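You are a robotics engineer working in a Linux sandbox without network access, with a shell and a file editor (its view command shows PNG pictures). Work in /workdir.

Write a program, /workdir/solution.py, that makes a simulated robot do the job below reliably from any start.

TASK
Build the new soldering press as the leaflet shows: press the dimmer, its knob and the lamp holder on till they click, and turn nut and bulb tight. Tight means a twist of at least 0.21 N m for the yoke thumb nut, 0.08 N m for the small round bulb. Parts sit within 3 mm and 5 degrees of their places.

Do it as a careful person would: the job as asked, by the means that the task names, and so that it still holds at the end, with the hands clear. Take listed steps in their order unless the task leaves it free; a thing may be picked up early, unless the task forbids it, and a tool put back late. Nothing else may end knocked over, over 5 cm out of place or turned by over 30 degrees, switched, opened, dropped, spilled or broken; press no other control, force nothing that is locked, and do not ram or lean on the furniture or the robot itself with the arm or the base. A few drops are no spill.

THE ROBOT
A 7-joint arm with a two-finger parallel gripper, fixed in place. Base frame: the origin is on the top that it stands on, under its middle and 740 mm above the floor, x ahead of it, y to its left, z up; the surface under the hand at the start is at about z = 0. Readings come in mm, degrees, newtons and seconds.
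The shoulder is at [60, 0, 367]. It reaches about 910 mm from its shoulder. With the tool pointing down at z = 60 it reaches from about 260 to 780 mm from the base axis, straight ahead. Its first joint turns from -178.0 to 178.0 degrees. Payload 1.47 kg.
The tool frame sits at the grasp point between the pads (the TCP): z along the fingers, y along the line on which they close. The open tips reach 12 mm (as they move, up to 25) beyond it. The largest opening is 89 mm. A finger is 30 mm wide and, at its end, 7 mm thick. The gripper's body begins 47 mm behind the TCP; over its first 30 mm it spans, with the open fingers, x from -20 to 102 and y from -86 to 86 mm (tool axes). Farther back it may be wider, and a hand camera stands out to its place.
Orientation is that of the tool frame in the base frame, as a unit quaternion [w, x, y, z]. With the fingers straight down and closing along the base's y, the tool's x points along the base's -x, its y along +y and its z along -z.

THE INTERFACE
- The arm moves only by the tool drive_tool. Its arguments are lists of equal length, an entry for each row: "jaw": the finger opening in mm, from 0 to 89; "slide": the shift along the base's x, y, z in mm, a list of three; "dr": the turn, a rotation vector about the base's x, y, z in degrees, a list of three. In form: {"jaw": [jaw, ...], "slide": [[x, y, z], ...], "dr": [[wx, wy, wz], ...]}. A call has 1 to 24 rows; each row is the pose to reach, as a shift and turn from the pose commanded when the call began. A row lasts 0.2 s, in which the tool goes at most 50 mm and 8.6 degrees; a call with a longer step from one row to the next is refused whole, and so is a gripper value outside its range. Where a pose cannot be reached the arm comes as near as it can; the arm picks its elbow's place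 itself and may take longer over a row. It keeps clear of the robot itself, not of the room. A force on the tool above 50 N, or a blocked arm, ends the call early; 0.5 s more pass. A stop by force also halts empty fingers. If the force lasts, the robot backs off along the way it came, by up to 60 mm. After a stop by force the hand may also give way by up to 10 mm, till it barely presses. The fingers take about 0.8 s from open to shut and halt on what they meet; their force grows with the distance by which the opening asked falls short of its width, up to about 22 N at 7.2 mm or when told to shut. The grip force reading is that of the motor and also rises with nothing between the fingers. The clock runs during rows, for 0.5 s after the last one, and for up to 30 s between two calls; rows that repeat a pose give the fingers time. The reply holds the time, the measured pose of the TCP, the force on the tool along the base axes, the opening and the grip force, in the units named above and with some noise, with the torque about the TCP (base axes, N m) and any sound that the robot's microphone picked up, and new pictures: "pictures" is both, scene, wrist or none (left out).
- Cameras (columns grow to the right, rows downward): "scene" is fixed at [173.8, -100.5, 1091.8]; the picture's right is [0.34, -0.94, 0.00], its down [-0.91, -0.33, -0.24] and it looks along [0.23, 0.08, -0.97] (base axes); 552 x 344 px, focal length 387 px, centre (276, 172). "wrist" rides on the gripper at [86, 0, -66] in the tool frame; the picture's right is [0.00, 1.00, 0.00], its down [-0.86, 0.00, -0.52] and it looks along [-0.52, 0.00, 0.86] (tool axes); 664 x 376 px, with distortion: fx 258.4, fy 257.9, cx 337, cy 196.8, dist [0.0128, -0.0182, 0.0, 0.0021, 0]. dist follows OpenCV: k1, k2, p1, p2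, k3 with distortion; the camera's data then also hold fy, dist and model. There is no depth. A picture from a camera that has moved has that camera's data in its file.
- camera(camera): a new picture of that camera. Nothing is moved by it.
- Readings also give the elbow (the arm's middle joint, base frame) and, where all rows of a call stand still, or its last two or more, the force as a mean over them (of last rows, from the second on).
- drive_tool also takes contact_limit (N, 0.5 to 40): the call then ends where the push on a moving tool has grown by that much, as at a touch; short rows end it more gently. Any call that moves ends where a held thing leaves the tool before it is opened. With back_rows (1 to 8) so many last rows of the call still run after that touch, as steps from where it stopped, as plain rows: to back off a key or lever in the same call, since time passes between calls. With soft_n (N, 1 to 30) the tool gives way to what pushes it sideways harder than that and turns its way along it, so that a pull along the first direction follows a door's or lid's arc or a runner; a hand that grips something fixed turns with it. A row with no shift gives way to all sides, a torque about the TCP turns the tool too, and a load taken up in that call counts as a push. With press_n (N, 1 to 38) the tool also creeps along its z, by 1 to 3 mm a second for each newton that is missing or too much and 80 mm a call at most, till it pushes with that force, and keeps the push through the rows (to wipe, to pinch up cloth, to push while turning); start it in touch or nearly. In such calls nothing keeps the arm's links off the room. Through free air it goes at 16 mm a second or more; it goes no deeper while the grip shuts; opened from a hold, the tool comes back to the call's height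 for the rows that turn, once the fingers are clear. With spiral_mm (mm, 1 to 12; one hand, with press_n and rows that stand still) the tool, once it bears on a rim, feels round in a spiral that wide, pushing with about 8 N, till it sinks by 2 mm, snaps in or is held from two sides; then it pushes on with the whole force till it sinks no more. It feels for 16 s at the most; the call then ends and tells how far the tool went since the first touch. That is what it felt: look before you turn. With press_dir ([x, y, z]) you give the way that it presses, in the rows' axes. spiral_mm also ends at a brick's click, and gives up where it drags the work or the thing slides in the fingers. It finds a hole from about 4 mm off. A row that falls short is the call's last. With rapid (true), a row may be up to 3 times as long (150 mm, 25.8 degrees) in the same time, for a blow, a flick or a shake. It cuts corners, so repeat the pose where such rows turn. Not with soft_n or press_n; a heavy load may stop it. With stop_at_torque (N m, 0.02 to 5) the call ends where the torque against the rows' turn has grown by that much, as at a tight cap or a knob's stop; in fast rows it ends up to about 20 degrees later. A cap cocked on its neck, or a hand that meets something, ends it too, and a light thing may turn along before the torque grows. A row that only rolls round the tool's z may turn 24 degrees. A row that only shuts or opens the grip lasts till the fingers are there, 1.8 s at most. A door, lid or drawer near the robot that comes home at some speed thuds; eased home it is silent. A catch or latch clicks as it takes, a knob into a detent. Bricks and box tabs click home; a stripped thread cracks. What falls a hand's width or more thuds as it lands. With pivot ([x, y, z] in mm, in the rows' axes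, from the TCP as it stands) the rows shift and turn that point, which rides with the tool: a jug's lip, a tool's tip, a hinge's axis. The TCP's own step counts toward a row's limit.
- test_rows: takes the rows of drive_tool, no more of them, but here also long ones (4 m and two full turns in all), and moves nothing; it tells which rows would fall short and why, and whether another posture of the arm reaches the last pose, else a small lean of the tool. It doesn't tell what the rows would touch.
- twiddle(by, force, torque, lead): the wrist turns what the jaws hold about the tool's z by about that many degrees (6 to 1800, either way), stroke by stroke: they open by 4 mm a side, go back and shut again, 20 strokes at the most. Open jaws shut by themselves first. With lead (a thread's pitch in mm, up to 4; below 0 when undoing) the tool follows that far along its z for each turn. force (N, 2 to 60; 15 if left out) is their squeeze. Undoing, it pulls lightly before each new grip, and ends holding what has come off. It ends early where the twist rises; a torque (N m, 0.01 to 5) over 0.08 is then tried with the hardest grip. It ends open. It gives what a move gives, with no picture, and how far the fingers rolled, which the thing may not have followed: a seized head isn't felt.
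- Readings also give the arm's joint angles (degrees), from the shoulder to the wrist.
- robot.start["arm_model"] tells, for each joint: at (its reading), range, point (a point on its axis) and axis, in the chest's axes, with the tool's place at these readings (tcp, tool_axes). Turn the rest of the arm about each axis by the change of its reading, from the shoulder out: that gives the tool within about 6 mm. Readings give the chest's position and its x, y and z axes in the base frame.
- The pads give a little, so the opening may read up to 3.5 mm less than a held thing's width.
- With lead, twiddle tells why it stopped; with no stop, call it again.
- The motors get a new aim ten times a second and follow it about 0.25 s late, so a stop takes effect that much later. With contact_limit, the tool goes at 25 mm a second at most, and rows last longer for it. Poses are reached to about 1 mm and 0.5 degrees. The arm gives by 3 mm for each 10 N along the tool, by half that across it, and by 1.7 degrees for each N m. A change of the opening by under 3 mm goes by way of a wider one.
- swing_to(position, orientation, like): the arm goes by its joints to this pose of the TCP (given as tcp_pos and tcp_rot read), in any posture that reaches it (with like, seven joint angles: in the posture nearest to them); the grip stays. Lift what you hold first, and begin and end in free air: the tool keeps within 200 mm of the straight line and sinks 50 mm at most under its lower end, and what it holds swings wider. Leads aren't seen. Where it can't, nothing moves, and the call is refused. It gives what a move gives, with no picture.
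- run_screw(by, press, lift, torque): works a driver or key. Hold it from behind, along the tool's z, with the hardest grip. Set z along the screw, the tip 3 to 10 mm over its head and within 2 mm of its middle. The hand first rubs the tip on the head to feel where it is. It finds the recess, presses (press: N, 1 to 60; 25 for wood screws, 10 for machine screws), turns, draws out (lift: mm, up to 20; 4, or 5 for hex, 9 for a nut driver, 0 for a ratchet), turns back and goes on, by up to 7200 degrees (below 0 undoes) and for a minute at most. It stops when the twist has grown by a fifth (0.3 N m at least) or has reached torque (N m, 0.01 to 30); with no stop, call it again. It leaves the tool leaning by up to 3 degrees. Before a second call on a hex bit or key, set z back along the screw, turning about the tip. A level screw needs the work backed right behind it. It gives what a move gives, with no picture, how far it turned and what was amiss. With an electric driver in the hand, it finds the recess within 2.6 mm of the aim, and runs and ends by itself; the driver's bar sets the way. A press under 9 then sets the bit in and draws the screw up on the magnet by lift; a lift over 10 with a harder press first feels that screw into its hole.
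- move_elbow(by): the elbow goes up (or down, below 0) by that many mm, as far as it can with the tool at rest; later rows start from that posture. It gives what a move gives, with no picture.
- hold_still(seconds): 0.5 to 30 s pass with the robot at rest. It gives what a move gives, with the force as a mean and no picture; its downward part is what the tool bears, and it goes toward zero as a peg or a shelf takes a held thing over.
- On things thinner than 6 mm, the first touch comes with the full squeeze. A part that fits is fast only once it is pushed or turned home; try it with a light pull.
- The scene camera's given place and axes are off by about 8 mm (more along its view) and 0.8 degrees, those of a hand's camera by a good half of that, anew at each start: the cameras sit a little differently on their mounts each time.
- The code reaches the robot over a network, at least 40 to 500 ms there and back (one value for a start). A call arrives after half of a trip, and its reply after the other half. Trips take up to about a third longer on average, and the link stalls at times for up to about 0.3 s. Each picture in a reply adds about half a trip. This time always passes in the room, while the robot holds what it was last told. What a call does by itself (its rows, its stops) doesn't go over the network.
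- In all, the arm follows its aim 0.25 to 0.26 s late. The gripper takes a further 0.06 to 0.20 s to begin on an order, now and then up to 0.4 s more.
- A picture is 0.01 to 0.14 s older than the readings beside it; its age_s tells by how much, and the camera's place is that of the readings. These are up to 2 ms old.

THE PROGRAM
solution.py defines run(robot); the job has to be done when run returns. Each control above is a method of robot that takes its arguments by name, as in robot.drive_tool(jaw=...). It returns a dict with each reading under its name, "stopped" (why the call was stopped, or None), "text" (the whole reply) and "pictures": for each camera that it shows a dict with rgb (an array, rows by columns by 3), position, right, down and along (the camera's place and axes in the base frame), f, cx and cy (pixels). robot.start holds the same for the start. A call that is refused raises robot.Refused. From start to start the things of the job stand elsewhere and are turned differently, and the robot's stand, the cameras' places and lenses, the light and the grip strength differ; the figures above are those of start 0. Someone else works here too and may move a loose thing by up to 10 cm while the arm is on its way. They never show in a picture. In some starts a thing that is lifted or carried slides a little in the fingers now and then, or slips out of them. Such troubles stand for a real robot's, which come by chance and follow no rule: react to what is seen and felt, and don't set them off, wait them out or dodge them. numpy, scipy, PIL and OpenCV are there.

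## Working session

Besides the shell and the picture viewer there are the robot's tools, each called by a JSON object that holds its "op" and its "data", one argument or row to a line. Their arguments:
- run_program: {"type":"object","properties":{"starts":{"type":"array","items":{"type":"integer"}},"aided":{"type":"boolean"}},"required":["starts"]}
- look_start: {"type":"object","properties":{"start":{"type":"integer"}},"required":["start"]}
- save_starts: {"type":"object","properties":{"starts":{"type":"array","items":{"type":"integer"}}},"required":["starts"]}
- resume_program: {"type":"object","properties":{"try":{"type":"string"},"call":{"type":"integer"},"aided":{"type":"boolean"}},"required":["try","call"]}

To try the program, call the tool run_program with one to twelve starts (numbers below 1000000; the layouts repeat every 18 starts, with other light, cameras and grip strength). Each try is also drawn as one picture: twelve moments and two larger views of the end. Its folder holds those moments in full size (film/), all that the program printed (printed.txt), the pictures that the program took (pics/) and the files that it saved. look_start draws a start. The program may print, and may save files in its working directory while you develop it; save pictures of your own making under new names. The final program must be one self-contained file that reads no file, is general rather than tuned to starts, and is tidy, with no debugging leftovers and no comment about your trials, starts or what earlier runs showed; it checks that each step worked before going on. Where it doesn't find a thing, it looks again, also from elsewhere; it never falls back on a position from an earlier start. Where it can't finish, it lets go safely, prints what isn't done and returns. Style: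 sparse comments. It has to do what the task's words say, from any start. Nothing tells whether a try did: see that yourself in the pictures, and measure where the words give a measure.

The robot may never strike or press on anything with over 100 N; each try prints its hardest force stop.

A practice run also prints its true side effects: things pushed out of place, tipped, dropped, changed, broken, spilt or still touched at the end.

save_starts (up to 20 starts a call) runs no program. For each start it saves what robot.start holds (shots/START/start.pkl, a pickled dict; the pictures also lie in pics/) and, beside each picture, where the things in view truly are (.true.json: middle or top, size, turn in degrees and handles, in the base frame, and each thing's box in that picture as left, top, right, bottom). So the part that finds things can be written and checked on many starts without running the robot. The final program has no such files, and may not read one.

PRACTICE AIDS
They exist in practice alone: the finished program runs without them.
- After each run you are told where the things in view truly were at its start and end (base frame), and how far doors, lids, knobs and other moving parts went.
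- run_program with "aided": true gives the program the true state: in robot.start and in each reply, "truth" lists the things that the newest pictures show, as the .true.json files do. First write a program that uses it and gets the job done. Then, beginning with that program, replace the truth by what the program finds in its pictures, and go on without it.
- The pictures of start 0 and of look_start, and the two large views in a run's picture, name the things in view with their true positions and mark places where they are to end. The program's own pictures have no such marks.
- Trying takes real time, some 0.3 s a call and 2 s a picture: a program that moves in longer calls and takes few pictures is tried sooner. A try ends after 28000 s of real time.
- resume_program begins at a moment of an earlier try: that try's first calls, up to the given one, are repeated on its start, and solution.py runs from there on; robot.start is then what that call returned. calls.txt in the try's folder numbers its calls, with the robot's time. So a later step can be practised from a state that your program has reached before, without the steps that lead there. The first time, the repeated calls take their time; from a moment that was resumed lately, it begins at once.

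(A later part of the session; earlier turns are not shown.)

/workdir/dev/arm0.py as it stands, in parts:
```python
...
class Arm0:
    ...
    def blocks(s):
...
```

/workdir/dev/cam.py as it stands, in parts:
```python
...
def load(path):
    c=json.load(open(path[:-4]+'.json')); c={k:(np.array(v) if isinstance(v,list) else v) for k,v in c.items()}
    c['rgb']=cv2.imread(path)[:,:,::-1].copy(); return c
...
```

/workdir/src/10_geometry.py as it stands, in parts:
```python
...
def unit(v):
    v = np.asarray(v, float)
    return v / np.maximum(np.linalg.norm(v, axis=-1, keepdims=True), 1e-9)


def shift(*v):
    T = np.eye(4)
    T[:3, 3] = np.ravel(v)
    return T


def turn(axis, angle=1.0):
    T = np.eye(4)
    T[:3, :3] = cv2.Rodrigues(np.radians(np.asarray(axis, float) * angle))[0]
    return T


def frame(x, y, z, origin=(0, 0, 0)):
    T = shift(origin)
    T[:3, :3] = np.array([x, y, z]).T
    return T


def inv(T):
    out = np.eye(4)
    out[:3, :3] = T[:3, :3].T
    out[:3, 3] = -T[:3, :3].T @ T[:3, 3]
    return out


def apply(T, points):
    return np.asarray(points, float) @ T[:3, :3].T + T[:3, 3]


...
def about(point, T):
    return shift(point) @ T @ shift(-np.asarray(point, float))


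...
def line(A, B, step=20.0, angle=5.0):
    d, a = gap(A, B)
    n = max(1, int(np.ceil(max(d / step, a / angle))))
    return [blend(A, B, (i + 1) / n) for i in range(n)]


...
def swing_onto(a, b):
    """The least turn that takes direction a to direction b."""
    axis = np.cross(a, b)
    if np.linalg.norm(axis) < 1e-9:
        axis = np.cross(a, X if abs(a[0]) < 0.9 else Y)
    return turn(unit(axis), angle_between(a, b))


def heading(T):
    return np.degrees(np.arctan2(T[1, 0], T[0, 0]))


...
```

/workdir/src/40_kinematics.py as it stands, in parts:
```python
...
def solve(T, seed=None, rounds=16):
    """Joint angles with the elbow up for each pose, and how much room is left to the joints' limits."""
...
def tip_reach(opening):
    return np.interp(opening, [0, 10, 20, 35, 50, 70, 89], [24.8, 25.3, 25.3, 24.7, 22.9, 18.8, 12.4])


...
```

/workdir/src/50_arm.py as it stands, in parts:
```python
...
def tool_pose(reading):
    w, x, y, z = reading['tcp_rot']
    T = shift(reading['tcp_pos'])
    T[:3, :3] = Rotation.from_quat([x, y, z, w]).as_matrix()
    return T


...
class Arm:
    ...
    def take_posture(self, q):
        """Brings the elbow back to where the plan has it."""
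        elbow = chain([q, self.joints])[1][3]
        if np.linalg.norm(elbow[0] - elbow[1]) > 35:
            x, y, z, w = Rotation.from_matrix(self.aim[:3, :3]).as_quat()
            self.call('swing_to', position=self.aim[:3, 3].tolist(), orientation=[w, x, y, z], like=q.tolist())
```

{"op": "run_program", "data": {
  "starts": [12],
  "aided": true
}}

```text
start 12: the program ran to its end; ended at 266 s after 125 calls; force stops 0; side effects: none; picture: runs/007_start12/film.png
truly, at the start (base frame, mm): pegged anvil middle [277.0, -183.0, 19.0], turned 61.0 degrees; plug nest middle [509.0, 103.0, 6.0], turned -14.0 degrees; guide rod middle [338.0, 152.0, 103.0], turned -36.0 degrees; nylon spacer middle [265.0, 50.0, 43.0], turned -36.0 degrees; return spring middle [300.0, 99.0, 50.0], turned -36.0 degrees; guide rod middle [384.0, 119.0, 103.0], turned -36.0 degrees; nylon spacer middle [311.0, 17.0, 43.0], turned -36.0 degrees; return spring middle [346.0, 66.0, 50.0], turned -36.0 degrees; pine carriage middle [609.0, 6.0, 17.0], turned 160.0 degrees; top yoke middle [440.0, -260.0, 6.0], turned 127.0 degrees; heat guard middle [677.0, -70.0, 16.0], turned 131.0 degrees; press iron middle [405.0, 196.0, 138.0], turned -36.0 degrees; yoke thumb nut middle [377.0, -177.0, 8.0], turned 147.0 degrees; dimmer unit middle [495.0, -377.0, 16.0], turned -116.0 degrees; heat knob middle [583.0, -245.0, 9.0], turned 30.0 degrees; plug-in lamp holder middle [634.0, -146.0, 21.0], turned -28.0 degrees
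truly, at the end (base frame, mm): pegged anvil middle [277.0, -183.0, 19.0], turned 61.0 degrees; plug nest middle [509.0, 103.0, 6.0], turned -14.0 degrees; guide rod middle [338.0, 152.0, 103.0], turned -36.0 degrees; nylon spacer middle [265.0, 50.0, 43.0], turned -36.0 degrees; return spring middle [300.0, 99.0, 50.0], turned -36.0 degrees; guide rod middle [384.0, 119.0, 103.0], turned -36.0 degrees; nylon spacer middle [311.0, 17.0, 43.0], turned -36.0 degrees; return spring middle [346.0, 66.0, 50.0], turned -36.0 degrees; pine carriage middle [609.0, 6.0, 17.0], turned 160.0 degrees; top yoke middle [440.0, -260.0, 6.0], turned 127.0 degrees; heat guard middle [677.0, -70.0, 16.0], turned 131.0 degrees; press iron middle [405.0, 196.0, 138.0], turned -36.0 degrees; yoke thumb nut middle [377.0, -177.0, 8.0], turned 147.0 degrees; dimmer unit middle [495.0, -377.0, 16.0], turned -116.0 degrees; heat knob middle [583.0, -245.0, 9.0], turned 30.0 degrees; plug-in lamp holder middle [634.0, -146.0, 21.0], turned -28.0 degrees
base 6.3 8.3 [-2.7  0.8  3.1  0.   1.4 -1.  -1.2]
base 5.5 18.1 [-11.4   0.5  11.5   0.3  -5.5  -0.6   4.1]
base 2.2 21.6 [-21.2   0.9  19.9   0.7  -8.9  -1.9   6.5]
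base 2.8 26.7 [ 0.3  0.  -0.2 -0.1 -0.1  0.2  0.2]
base 2.1 31.4 [-9.4  0.7  9.5  0.1 -5.1 -1.2  3.8]
base no clear way
base 7.2 45.1 [-6.1  0.   6.6 -0.4  3.4 -1.1 -3.4]
base 6.0 56.1 [ 13.1   0.3 -13.9   0.2   4.1  -0.4  -2.6]
base 4.6 64.7 [ 2.   0.7 -2.4 -0.3 -0.8 -0.9  0.7]
base 10.1 83.7 [ 20.1  43.5  -5.8  -8.   65.9  41.2 -42.2]
base no clear way
base 6.5 97.2 [ 11.4   0.1 -10.9  -0.3   1.8   0.8  -1.2]
base 2.2 101.7 [ 8.2 -0.9 -7.7 -0.9  6.7  2.4 -4.7]
column 4.7 110.6 [-1.6  0.3  2.6  0.1  4.7 -0.2 -3.5]
column 3.7 117.3 [-14.9  -0.2  14.9  -0.    2.2   0.5  -1.5]
column 2.5 122.7 [-14.    1.5  18.9   0.6  -8.3  -1.8   6.3]
column 4.1 130.9 [ 38.2   1.2 -37.6   0.    0.8  -2.7  -1.6]
bulb 5.0 140.9 [ 5.9 -1.5 -6.3 -1.4 11.3  2.6 -7.4]
bulb 3.2 145.9 [ -7.5   1.    8.1  -0.1 -11.4  -0.2   7.4]
bulb 6.2 158.8 [ 0.5  0.1 -0.9  0.   1.1 -0.1 -0.6]
block 6.2 169.2 [ 4.1 -0.7 -4.7 -1.   6.6  2.  -3.8]
block 3.0 175.1 [ -7.7   0.7  12.8  -0.1 -13.8   1.    6.5]
block 5.4 186.8 [ 1.1  0.1 -1.9 -0.1  1.9  0.1 -0.6]
spacer 6.4 199.3 [ 5.7  0.1 -5.5 -0.2  0.7  0.5 -0.7]
spacer 5.1 209.6 [-0.4  0.1  0.4 -0.   0.1 -0.1 -0. ]
spacer 2.1 212.7 [ 13.7  -0.1 -13.2   0.    1.1   0.5  -0.6]
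spacer 2.5 218.2 [ 3.9 -0.1 -3.7  0.1  0.6  0.1 -0.2]
rod 3.8 225.5 [ 2.7  0.6 -2.5 -0.2 -2.1  1.   1.9]
rod 5.9 237.1 [ 2.   0.2 -2.  -0.2  0.1 -0.3 -0.2]
rod 1.6 240.7 [ 0.2  0.  -0.2  0.   0.   0.1 -0. ]
rod 2.1 245.8 [ 1.9  0.2 -2.1  0.   0.5  0.3 -0.6]
rod 3.3 251.3 [ 3.7  0.  -3.3 -0.1  0.2 -0.4  0.1]
plate 4.2 259.9 [-2.3 -0.1  2.   0.1  1.3 -0.3 -1.3]
plate 3.8 265.8 [-1.   0.   1.1  0.   0.6 -0.1 -0.5]
```

```bash
cd /workdir; cat runs/007*/printed.txt | cut -c1-250 | head -20
```

```text
base 6.3 8.3 [-2.7  0.8  3.1  0.   1.4 -1.  -1.2]
base 5.5 18.1 [-11.4   0.5  11.5   0.3  -5.5  -0.6   4.1]
base 2.2 21.6 [-21.2   0.9  19.9   0.7  -8.9  -1.9   6.5]
base 2.8 26.7 [ 0.3  0.  -0.2 -0.1 -0.1  0.2  0.2]
base 2.1 31.4 [-9.4  0.7  9.5  0.1 -5.1 -1.2  3.8]
base no clear way
base 7.2 45.1 [-6.1  0.   6.6 -0.4  3.4 -1.1 -3.4]
base 6.0 56.1 [ 13.1   0.3 -13.9   0.2   4.1  -0.4  -2.6]
base 4.6 64.7 [ 2.   0.7 -2.4 -0.3 -0.8 -0.9  0.7]
base 10.1 83.7 [ 20.1  43.5  -5.8  -8.   65.9  41.2 -42.2]
base no clear way
base 6.5 97.2 [ 11.4   0.1 -10.9  -0.3   1.8   0.8  -1.2]
base 2.2 101.7 [ 8.2 -0.9 -7.7 -0.9  6.7  2.4 -4.7]
column 4.7 110.6 [-1.6  0.3  2.6  0.1  4.7 -0.2 -3.5]
column 3.7 117.3 [-14.9  -0.2  14.9  -0.    2.2   0.5  -1.5]
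column 2.5 122.7 [-14.    1.5  18.9   0.6  -8.3  -1.8   6.3]
column 4.1 130.9 [ 38.2   1.2 -37.6   0.    0.8  -2.7  -1.6]
bulb 5.0 140.9 [ 5.9 -1.5 -6.3 -1.4 11.3  2.6 -7.4]
bulb 3.2 145.9 [ -7.5   1.    8.1  -0.1 -11.4  -0.2   7.4]
bulb 6.2 158.8 [ 0.5  0.1 -0.9  0.   1.1 -0.1 -0.6]
```

```bash
cd /workdir; cat > dev/mont.py <<'EOF'
import sys,pickle,numpy as np,cv2
log,_=pickle.load(open(sys.argv[1],'rb')); idx=[int(i) for i in sys.argv[2:]]
ims=[]
for i in idx:
    im=log[i][1]['pictures']['wrist']['rgb'].copy(); cv2.putText(im,f'{i} {log[i][0]}',(5,20),0,.7,(255,255,0),2); ims.append(im)
while len(ims)%3: ims.append(ims[0]*0)
cv2.imwrite('v/a.png',np.vstack([np.hstack(ims[k:k+3]) for k in range(0,len(ims),3)])[:,:,::-1])
print([(i,l[0]) for i,l in enumerate(log)])
EOF
python3 dev/mont.py runs/007*/log.pkl 0 1 2 4 8 10 11 12 13; cp v/a.png v/b.png; python3 dev/mont.py runs/007*/log.pkl 15 17 18 21 23 24 26 27 29 >/dev/null
```

```text
[(0, 'base'), (1, 'base'), (2, 'base'), (3, 'base'), (4, 'base'), (5, 'base'), (6, 'base'), (7, 'base'), (8, 'base'), (9, 'base'), (10, 'base'), (11, 'column'), (12, 'column'), (13, 'column'), (14, 'column'), (15, 'bulb'), (16, 'bulb'), (17, 'bulb'), (18, 'block'), (19, 'block'), (20, 'block'), (21, 'spacer'), (22, 'spacer'), (23, 'spacer'), (24, 'spacer'), (25, 'rod'), (26, 'rod'), (27, 'rod'), (28, 'rod'), (29, 'rod'), (30, 'plate'), (31, 'plate')]
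```

View /workdir/v/b.png

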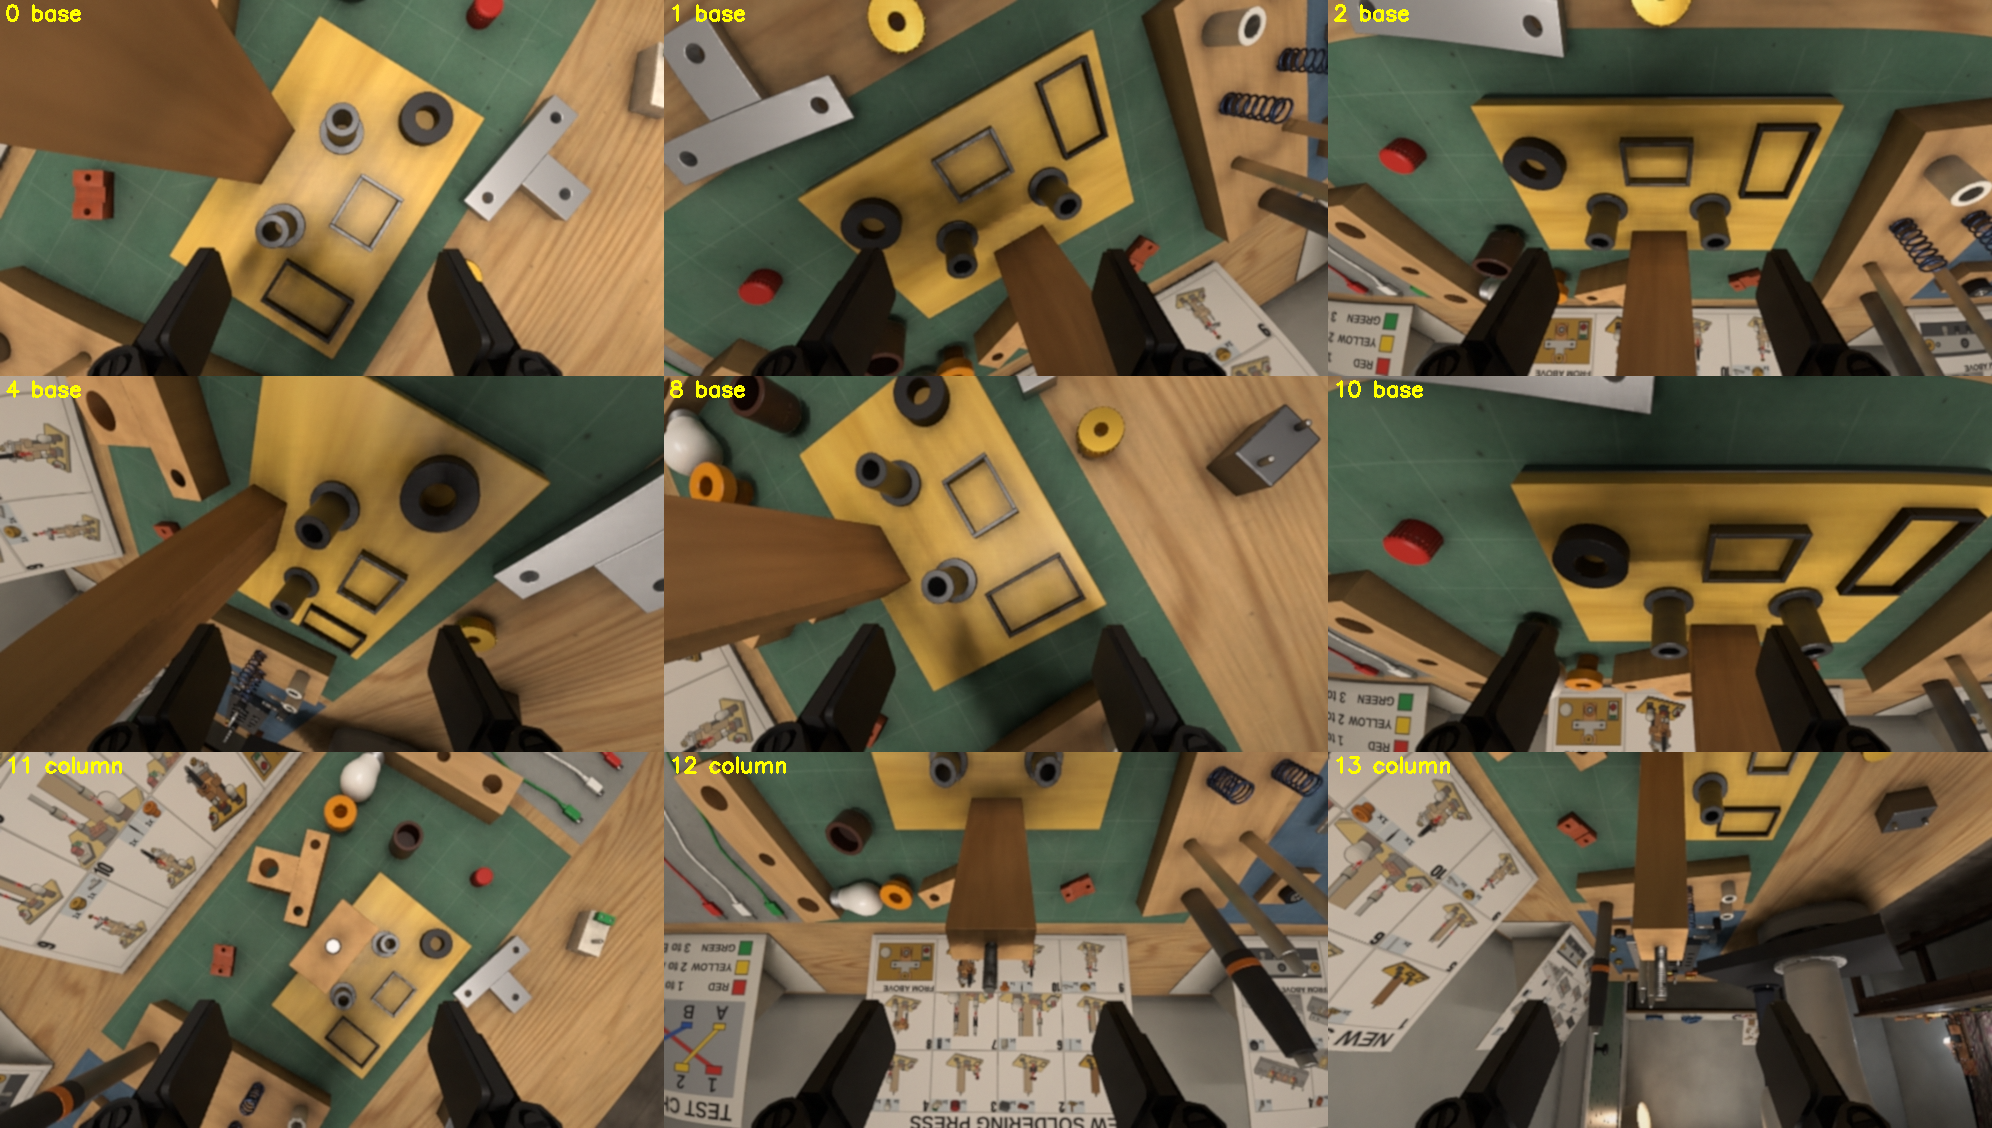

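View /workdir/v/a.png

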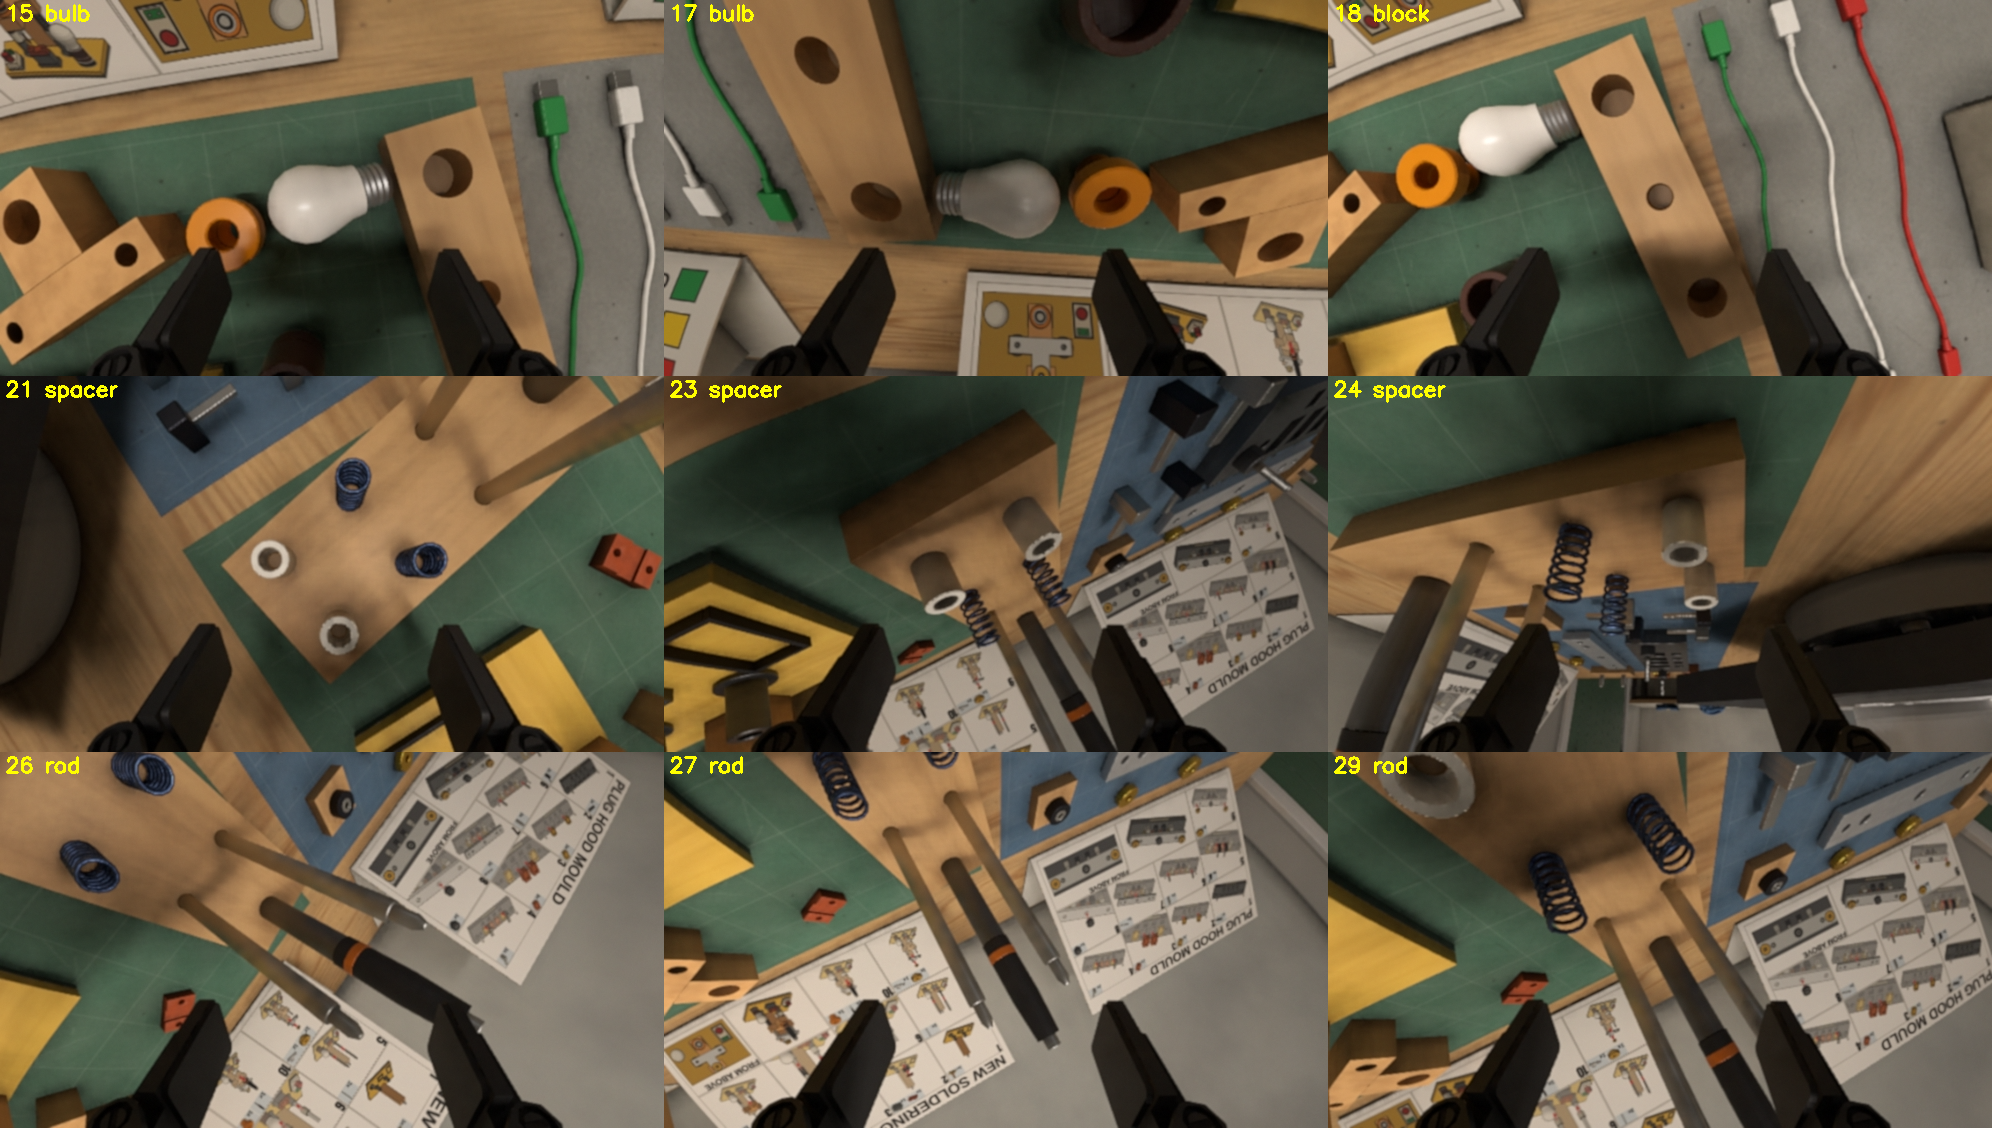

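```bash
cd /workdir
cat > src/20_shapes.py <<'EOF'
# ---------------------------------------------------------------- shapes

def block(x, y, z):
    low, high = np.array([x, y, z], float).T
    return shift((low + high) / 2), (high - low) / 2, False


def post(r, z, x=0.0, y=0.0):
    return shift(x, y, sum(z) / 2), np.array([r, r, (z[1] - z[0]) / 2]), True


def moved(T, blocks, grow=0.0):
    return [(T @ B, half + grow, is_round) for B, half, is_round in blocks]


class Shape:
    """Edges and outlines to look for in pictures, and the blocks that make up the body."""

    def __init__(self, pitch=2.5):
        self.pitch = pitch
        self.creases = np.zeros((0, 12))  # point, direction, normals of the two faces
        self.flanks = np.zeros((0, 6))  # axis x, y, height, radius, normal's radial and axial part
        self.domes = []
        self.blocks = []

    def steps(self, length, least=1):
        n = max(least, int(length / self.pitch + 0.37))
        return (np.arange(n)[:, None] + 0.5) / n

    def crease(self, *columns):
        self.creases = np.vstack([self.creases, np.hstack(np.broadcast_arrays(*columns))])

    def edge(self, a, b, one, other):
        a, b = np.array(a, float), np.array(b, float)
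        self.crease(a + self.steps(np.linalg.norm(b - a)) * (b - a), unit(b - a), one, other)

    def ring(self, r, z, x=0.0, y=0.0, one=(0, 1), other=(0, 1)):
        a = 2 * np.pi * self.steps(2 * np.pi * r, 12)
        out = np.cos(a) * X + np.sin(a) * Y
        self.crease(r * out + (x, y, z), np.cross(Z, out), one[0] * out + one[1] * Z, other[0] * out + other[1] * Z)
        return self

    def bore(self, r, z, x=0.0, y=0.0):
        return self.ring(r, z[1], x, y).ring(r, z[0], x, y, (0, -1), (0, -1))

    def prism(self, corners, z, foot=True):
        corners = np.column_stack([corners, np.zeros(len(corners))])
        sides = unit(np.cross(np.roll(corners, -1, 0) - corners, Z))
        for i, a in enumerate(corners):
            b = corners[(i + 1) % len(corners)]
            self.edge(a + z[1] * Z, b + z[1] * Z, sides[i], Z)
            if foot:
                self.edge(a + z[0] * Z, b + z[0] * Z, sides[i], -Z)
                self.edge(a + z[0] * Z, a + z[1] * Z, sides[i], sides[i - 1])
        return self

    def box(self, x, y, z, foot=True):
        self.blocks.append(block(x, y, z))
        return self.prism([(x[0], y[0]), (x[1], y[0]), (x[1], y[1]), (x[0], y[1])], z, foot)

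    def tee(self, half_bar, half_depth, half_stem, stem_end, height):
        a, b, c = half_bar, half_depth, half_stem
        side = np.sign(stem_end)
        corners = side * np.array([(-a, -b), (a, -b), (a, b), (c, b), (c, abs(stem_end)), (-c, abs(stem_end)),
                                   (-c, b), (-a, b)])
        self.blocks += [block((-a, a), (-b, b), (0, height)), block((-c, c), sorted((0, stem_end)), (0, height))]
        return self.prism(corners, (0, height))

    def lathe(self, profile, x=0.0, y=0.0):
        """A round body from (radius, height) pairs, bottom to top."""
        p = np.array([(0, profile[0][1])] + list(profile) + [(0, profile[-1][1])], float)
        along = np.diff(p, axis=0)
        normal = unit(along[:, ::-1] * (1, -1))
        for i in range(len(along)):
            if i and normal[i] @ normal[i - 1] < 0.8:
                self.ring(p[i, 0], p[i, 1], x, y, normal[i - 1], normal[i])
            if along[i, 1] > 0:
                spots = p[i] + self.steps(np.linalg.norm(along[i])) * along[i]
                self.flanks = np.vstack([self.flanks] + [(x, y, z, r, *normal[i]) for r, z in spots])
                self.blocks.append(post(min(p[i:i + 2, 0]), p[i:i + 2, 1], x, y))
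        return self

    def dome(self, r, z, lowest):
        self.domes.append((r, z, lowest))
        self.blocks += [post(0.8 * r, (z - 0.6 * r, z + 0.6 * r)), post(0.98 * r, (z - 0.2 * r, z + 0.2 * r))]
        return self

    def add(self, other, T):
        creases = np.hstack([apply(T, other.creases[:, :3])] +
                            [other.creases[:, k:k + 3] @ T[:3, :3].T for k in (3, 6, 9)])
        self.creases = np.vstack([self.creases, creases])
        self.flanks = np.vstack([self.flanks, np.hstack([apply(T, other.flanks[:, :3]), other.flanks[:, 3:]])])
        self.blocks += moved(T, other.blocks)
        return self

    def contour(self, eye):
        """Points on the edges, the directions across them, and which face the eye."""
        c = self.creases
        sight = unit(eye - c[:, :3])
        facing = np.column_stack([(c[:, 6:9] * sight).sum(1), (c[:, 9:] * sight).sum(1)])
        points, across = [c[:, :3]], [unit(np.cross(c[:, 3:6], sight))]
        shown = [(facing.max(1) > 0.08) & (np.abs((c[:, 3:6] * sight).sum(1)) < 0.95)]
        f = self.flanks
        d = eye - f[:, :3]
        cos = (f[:, 3] - f[:, 5] * d[:, 2] / f[:, 4]) / np.maximum(np.hypot(d[:, 0], d[:, 1]), 1e-6)
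        for side in (-1, 1):
            a = (np.arctan2(d[:, 1], d[:, 0]) + side * np.arccos(np.clip(cos, -1, 1)))[:, None]
            out = np.cos(a) * X + np.sin(a) * Y
            points.append(f[:, :3] + f[:, 3:4] * out)
            across.append(f[:, 4:5] * out + f[:, 5:] * Z)
            shown.append((np.abs(cos) < 0.95) & (np.abs(unit(d)[:, 2]) < 0.975))
        for r, z, lowest in self.domes:
            d = eye - z * Z
            lean = r / np.linalg.norm(d)
            a = 2 * np.pi * self.steps(2 * np.pi * r)
            out = apply(swing_onto(Z, d), np.sqrt(1 - lean ** 2) * (np.cos(a) * X + np.sin(a) * Y) + lean * Z)
            points.append(z * Z + r * out)
            across.append(out)
            shown.append(points[-1][:, 2] > lowest)
        return np.vstack(points), np.vstack(across), np.concatenate(shown)


def hidden(points, eye, blocks):
    """Which points have a block between them and the eye."""
    if not blocks or not len(points):
        return np.zeros(len(points), bool)
    T, half, is_round = (np.array(column) for column in zip(*blocks))
    middle = points.mean(0)
    sight = unit(eye - middle)
    offset = T[:, :3, 3] - middle
    off_line = np.linalg.norm(offset - np.maximum(offset @ sight, 0)[:, None] * sight, axis=1)
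    near = off_line < np.linalg.norm(half, axis=1) + np.linalg.norm(points - middle, axis=1).max()
    T, half, is_round = T[near], half[near][:, None], is_round[near]
    p = (points - T[:, None, :3, 3]) @ T[:, :3, :3]
    d = (eye - T[:, None, :3, 3]) @ T[:, :3, :3] - p + 1e-7
    a, b = (-half - p) / d, (half - p) / d
    enter, leave = np.minimum(a, b).max(2), np.maximum(a, b).min(2)
    p, d, r = p[is_round, :, :2], d[is_round, :, :2], half[is_round, :, 0]
    dd, pd = (d * d).sum(2), (p * d).sum(2)
    root = np.sqrt(np.maximum(pd * pd - dd * ((p * p).sum(2) - r * r), 0))
    enter[is_round] = np.maximum(enter[is_round], (-pd - root) / dd)
    leave[is_round] = np.minimum(leave[is_round], (-pd + root) / dd)
    return (np.maximum(enter, 0) + 1e-4 < np.minimum(leave, 1)).any(0)


EOF
cat > src/45_fitting.py <<'EOF'
# ---------------------------------------------------------------- fitting shapes to pictures

def finger_blocks(opening):
    y, z = opening / 2, tip_reach(opening)
    one = [((-16.5, 16.5), (y - 0.6, y + 8), (z - 18, z + 1.2)), ((-17, 17), (y - 0.6, y + 15), (z - 45, z - 15)),
           ((-20, 20), (y - 1, y + 26), (z - 60, z - 38)), ((-20, 20), (y - 6, y + 44), (z - 100, z - 54))]
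    return [block(x, sorted(side * np.array(ys)), zs) for x, ys, zs in one for side in (-1, 1)]


class View:
    """A picture with its camera. The mount corrects the given place of the hand's camera."""

    def __init__(self, picture, tool=None, opening=89.0, mount=None):
        self.rgb = picture['rgb']
        self.given = frame(picture['right'], picture['down'], picture['along'], picture['position'])
        self.mount = np.eye(4) if mount is None else mount
        self.focus = np.array([picture['f'], picture.get('fy', picture['f'])])
        self.centre = np.array([picture['cx'], picture['cy']]) - 0.5
        self.dist = picture.get('dist', np.zeros(5))
        self.size = np.array(self.rgb.shape[1::-1])
        self.tool = tool
        self.fingers = [] if tool is None else moved(tool, finger_blocks(opening))
        self.tone = cv2.GaussianBlur(np.sqrt(self.rgb.astype(np.float32) + 6) * 16, (0, 0), 0.6)

    @property
    def camera(self):
        return self.given @ self.mount

    @property
    def eye(self):
        return self.camera[:3, 3]

    def project(self, points):
        p = apply(inv(self.camera), points)
        depth = np.maximum(p[..., 2], 1)
        x, y = np.clip(p[..., 0] / depth, -2, 2), np.clip(p[..., 1] / depth, -2, 2)
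        k1, k2, p1, p2, k3 = self.dist
        r2 = x * x + y * y
        s = np.minimum(r2, 2.6)
        g = 1 + s * (k1 + s * (k2 + s * k3))
        bent = np.stack([x * g + 2 * p1 * x * y + p2 * (r2 + 2 * x * x),
                         y * g + 2 * p2 * x * y + p1 * (r2 + 2 * y * y)], -1)
        return self.centre + self.focus * bent

    def inside(self, pixels, margin=3):
        return ((pixels > margin) & (pixels < self.size - 1 - margin)).all(-1)

    def sample(self, image, pixels):
        return cv2.remap(image, pixels.astype(np.float32), None, cv2.INTER_LINEAR, borderMode=cv2.BORDER_REPLICATE)

    def on_plane(self, pixels, height):
        flat = (np.asarray(pixels, float) - self.centre) / self.focus
        rays = np.concatenate([flat, np.ones(flat.shape[:-1] + (1,))], -1) @ self.camera[:3, :3].T
        return self.eye + rays * (height - self.eye[2]) / np.minimum(rays[..., 2:], -1e-3)

    def visible(self, shape, T, screens=()):
        points, across, shown = shape.contour(apply(inv(T), self.eye))
        points, across = apply(T, points), across @ T[:3, :3].T
        shown &= self.inside(self.project(points))
        own = moved(T, shape.blocks, -0.25)
        shown[shown] = ~hidden(points[shown], self.eye, own + self.fingers + list(screens))
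        return points[shown], across[shown], shown

    def edges_near(self, points, across, reach):
        """Offsets (px) and strengths of the edges found across each point, and how the offset moves with it."""
        pixels = self.project(points)
        slope = np.stack([self.project(points + 0.1 * e) - pixels for e in np.eye(3)], 2) * 10
        along = unit(np.einsum('nij,nj->ni', slope, np.cross(across, unit(self.eye - points))))
        normal = along[:, ::-1] * (1, -1)
        offsets = np.arange(-reach - 1.5, reach + 1.6, 0.5)
        track = pixels[:, None] + offsets[:, None] * normal[:, None]
        left, middle, right = (self.sample(self.tone, track + s * along[:, None]) for s in (-1.2, 0, 1.2))
        mean = (left + middle + right) / 3
        step = np.linalg.norm(mean[:, 2:] - mean[:, :-2], axis=2)
        sideways = np.linalg.norm(left - right, axis=2)[:, 1:-1] / 2.4
        a, b, c = step[:, :-2], step[:, 1:-1], step[:, 2:]
        peak = (b >= a) & (b > c)
        where = offsets[2:-2] + 0.25 * (a - c) / np.minimum(a - 2 * b + c, -1e-6) * peak
        clean = np.maximum(b - 2 * sideways[:, 1:-1], 0)
        strength = peak * clean ** 2 / (clean ** 2 + 25) * (0.5 + 0.5 * b / (step.max(1, keepdims=True) + 1e-6))
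        return where, strength, np.einsum('ni,nij->nj', normal, slope)


def pulls(where, strength, offset, width):
    """Each point's distance to its likeliest edge, and the trust in it."""
    miss = where - offset[:, None]
    weight = strength * np.exp(-0.5 * (miss / width) ** 2)
    total = weight.sum(1)
    return (weight * miss).sum(1) / (total + 1e-9), weight.max(1) * np.minimum(total / (total + 0.02), 1)


class Fit:
    def __init__(self, pose, support, count, spread):
        self.pose, self.support, self.count, self.spread = pose, support, count, spread


def fit(shape, start, views, slack, screens=(), axes=np.eye(4), pivot=None, widths=(4, 2, 1, 0.6)):
    """The pose near the start at which the shape's edges lie on the pictures' edges.

    slack holds the expected errors of the start: three shifts and three turns along the given axes.
    """
    pivot = apply(start, shape.creases[:, :3].mean(0)) if pivot is None else pivot
    basis = np.kron(np.eye(2), axes[:3, :3]) * np.multiply(slack, [1, 1, 1] + [np.pi / 180] * 3)
    x, T = np.zeros(6), start
    for width in widths:
        rows, found = [], []
        for view in views:
            points, across, _ = view.visible(shape, T, screens)
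            if len(points) > 3:
                where, strength, slope = view.edges_near(points, across, np.ceil(2.2 * width))
                rows.append(np.hstack([slope, np.cross(points - pivot - basis[:3] @ x, slope)]) @ basis)
                found.append((where, strength))
        if not rows:
            return Fit(start, 0.0, 0, np.array(slack, float))
        J, dx = np.vstack(rows), np.zeros(6)
        where, strength = (np.vstack(column) for column in zip(*found))
        for _ in range(6):
            miss, trust = pulls(where, strength, J @ dx, width)
            W = J.T * trust / (0.6 + 0.35 * width) ** 2
            H = W @ J + np.eye(6)
            dx = dx + np.linalg.solve(H, W @ miss - x - dx)
        x = x + dx
        twist = basis @ x
        T = shift(twist[:3]) @ about(pivot, turn(np.degrees(twist[3:]))) @ start
    trust = pulls(where, strength, J @ dx, 0.8)[1]
    return Fit(T, trust.mean(), len(trust), np.sqrt(np.diag(np.linalg.inv(H))) * slack)


def calibrate(things, views, mount, widths):
    """Fits the camera's mount (in place) together with the places of things that stand on the bench."""
    poses = [T for _, T in things]
    slack = np.array([6, 6, 6, 0.015, 0.015, 0.015] + [30, 30, 0.5, 0.2] * len(things))
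    x = np.zeros(len(slack))
    for width in widths:
        rows, found = [], []
        for view in views:
            for k, ((shape, _), T) in enumerate(zip(things, poses)):
                others = sum((moved(P, s.blocks) for (s, _), P in zip(things, poses) if P is not T), [])
                points, across, _ = view.visible(shape, T, others)
                if len(points) > 3:
                    where, strength, slope = view.edges_near(points, across, np.ceil(2.2 * width))
                    R = view.camera[:3, :3]
                    J = np.zeros((len(points), len(slack)))
                    J[:, :6] = -np.hstack([slope @ R, np.cross(points - view.eye, slope) @ R])
                    J[:, 6 + 4 * k:10 + 4 * k] = np.column_stack([slope, np.cross(points - T[:3, 3], slope)[:, 2]])
                    rows.append(J * slack)
                    found.append((where, strength))
        J, dx = np.vstack(rows), np.zeros(len(slack))
        where, strength = (np.vstack(column) for column in zip(*found))
        for _ in range(6):
            miss, trust = pulls(where, strength, J @ dx, width)
            W = J.T * trust / (0.6 + 0.35 * width) ** 2
            dx = dx + np.linalg.solve(W @ J + np.eye(len(slack)), W @ miss - x - dx)
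        x, step = x + dx, dx * slack
        mount[:] = mount @ shift(step[:3]) @ turn(np.degrees(step[3:6]))
        poses = [shift(s[:3]) @ T @ turn(Z, np.degrees(s[3])) for s, T in zip(step[6:].reshape(-1, 4), poses)]
    return poses, pulls(where, strength, J @ dx, 0.8)[1].mean()


EOF
cat > dev/measure.py <<'EOF'
import sys,pickle; sys.path.insert(0,'dev')
exec(''.join(open(f'src/{f}.py').read() for f in ('10_geometry','20_shapes','40_kinematics','45_fitting','50_arm')))
np.set_printoptions(precision=2,suppress=True,linewidth=160)
mount=np.eye(4)
def load(run):
    log,truth=pickle.load(open(run,'rb'))
    return [(t,View(r['pictures']['wrist'],tool_pose(r),r['opening'],mount)) for t,r in log],truth
import glob
L6,truth=load(glob.glob('runs/006*/log.pkl')[0]); L7,_=load(glob.glob('runs/007*/log.pkl')[0])
def draw(view,items,size=400,screens=(),span=None):
    P=[view.visible(s,T,screens)[0] for s,T in items]; U=view.project(np.vstack(P))
    if not len(U): return np.zeros((size,size,3),np.uint8)
    c=(U.max(0)+U.min(0))/2; k=size/(span or ((U.max(0)-U.min(0)).max()+16))
    M=np.array([[k,0,size/2-k*c[0]],[0,k,size/2-k*c[1]]])
    im=cv2.warpAffine((255*(view.rgb/255.)**.7).astype(np.uint8),M,(size,size),flags=cv2.INTER_CUBIC)
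    for u in U@M[:,:2].T+M[:,2]: cv2.circle(im,tuple(int(a*8) for a in u),8,(0,255,255),-1,cv2.LINE_AA,3)
    return im
def sheet(ims,name='v/a.png',n=4):
    ims=list(ims)
    while len(ims)%n: ims.append(ims[0]*0)
    cv2.imwrite(name,np.vstack([np.hstack(ims[k:k+n]) for k in range(0,len(ims),n)])[:,:,::-1])
def fitdims(make,par,T,views,free=None,widths=(3,2,1.5,1,.7,.7),dof=(0,1,5),screens=()):
    par=dict(par); keys=free or list(par)
    for w in widths:
        s=make(**par); Js=[];F=[]
        alt=[]
        for k in keys:
            for e in (1e-3,-1e-3):
                s2=make(**{**par,k:par[k]+e})
                if s2.creases.shape==s.creases.shape and s2.flanks.shape==s.flanks.shape: break
            alt.append((s2,e))
        for v in views:
            P,A,m=v.visible(s,T,screens)
            if len(P)<4: continue
            wh,st,g=v.edges_near(P,A,np.ceil(2.2*w)); eye=apply(inv(T),v.eye)
            J=[((apply(T,s2.contour(eye)[0][m])-P)*g).sum(1)/e for s2,e in alt]
            Js.append(np.column_stack([np.hstack([g,np.cross(P-T[:3,3],g)])[:,list(dof)]]+J)); F.append((wh,st))
        J=np.vstack(Js); wh,st=(np.vstack(c) for c in zip(*F)); dx=np.zeros(J.shape[1])
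        for _ in range(6):
            miss,tr=pulls(wh,st,J@dx,w); W=J.T*tr; H=W@J+np.eye(len(dx))*.5; dx=dx+np.linalg.solve(H,W@miss-.5*dx)
        tw=np.zeros(6); tw[list(dof)]=dx[:len(dof)]
        T=shift(tw[:3])@about(T[:3,3],turn(np.degrees(tw[3:])))@T
        for k,d in zip(keys,dx[len(dof):]): par[k]+=d
    print(' '.join(f'{k}={par[k]:.2f}' for k in keys),'| pos',T[:3,3],'yaw %.2f'%heading(T),'support %.2f rms %.2f'%(tr.mean(),np.sqrt((tr*miss**2).sum()/tr.sum())))
    return par,T
EOF
cat > dev/m1.py <<'EOF'
exec(open('dev/measure.py').read())
B=shift(470,-86,0)@turn(Z,-45)
ims=[]
for i in (0,8):
  v=L7[i][1]
  for z in (18,):
    g=np.stack(np.meshgrid(np.arange(-120,120,1/3),-np.arange(-90,90,1/3)),-1); P=apply(B,np.concatenate([g,np.full(g.shape[:2]+(1,),z)],-1))
    im=v.sample(v.rgb,v.project(P))
    for k in range(0,720,60): cv2.line(im,(k,0),(k,540),(0,255,255) if k==360 else (0,90,255),1)
    for k in range(30,540,60): cv2.line(im,(0,k),(720,k),(0,255,255) if k==270 else (0,90,255),1)
    ims.append(im)
sheet(ims,n=2)
EOF
python3 dev/m1.py
```

```text
(no output)
```

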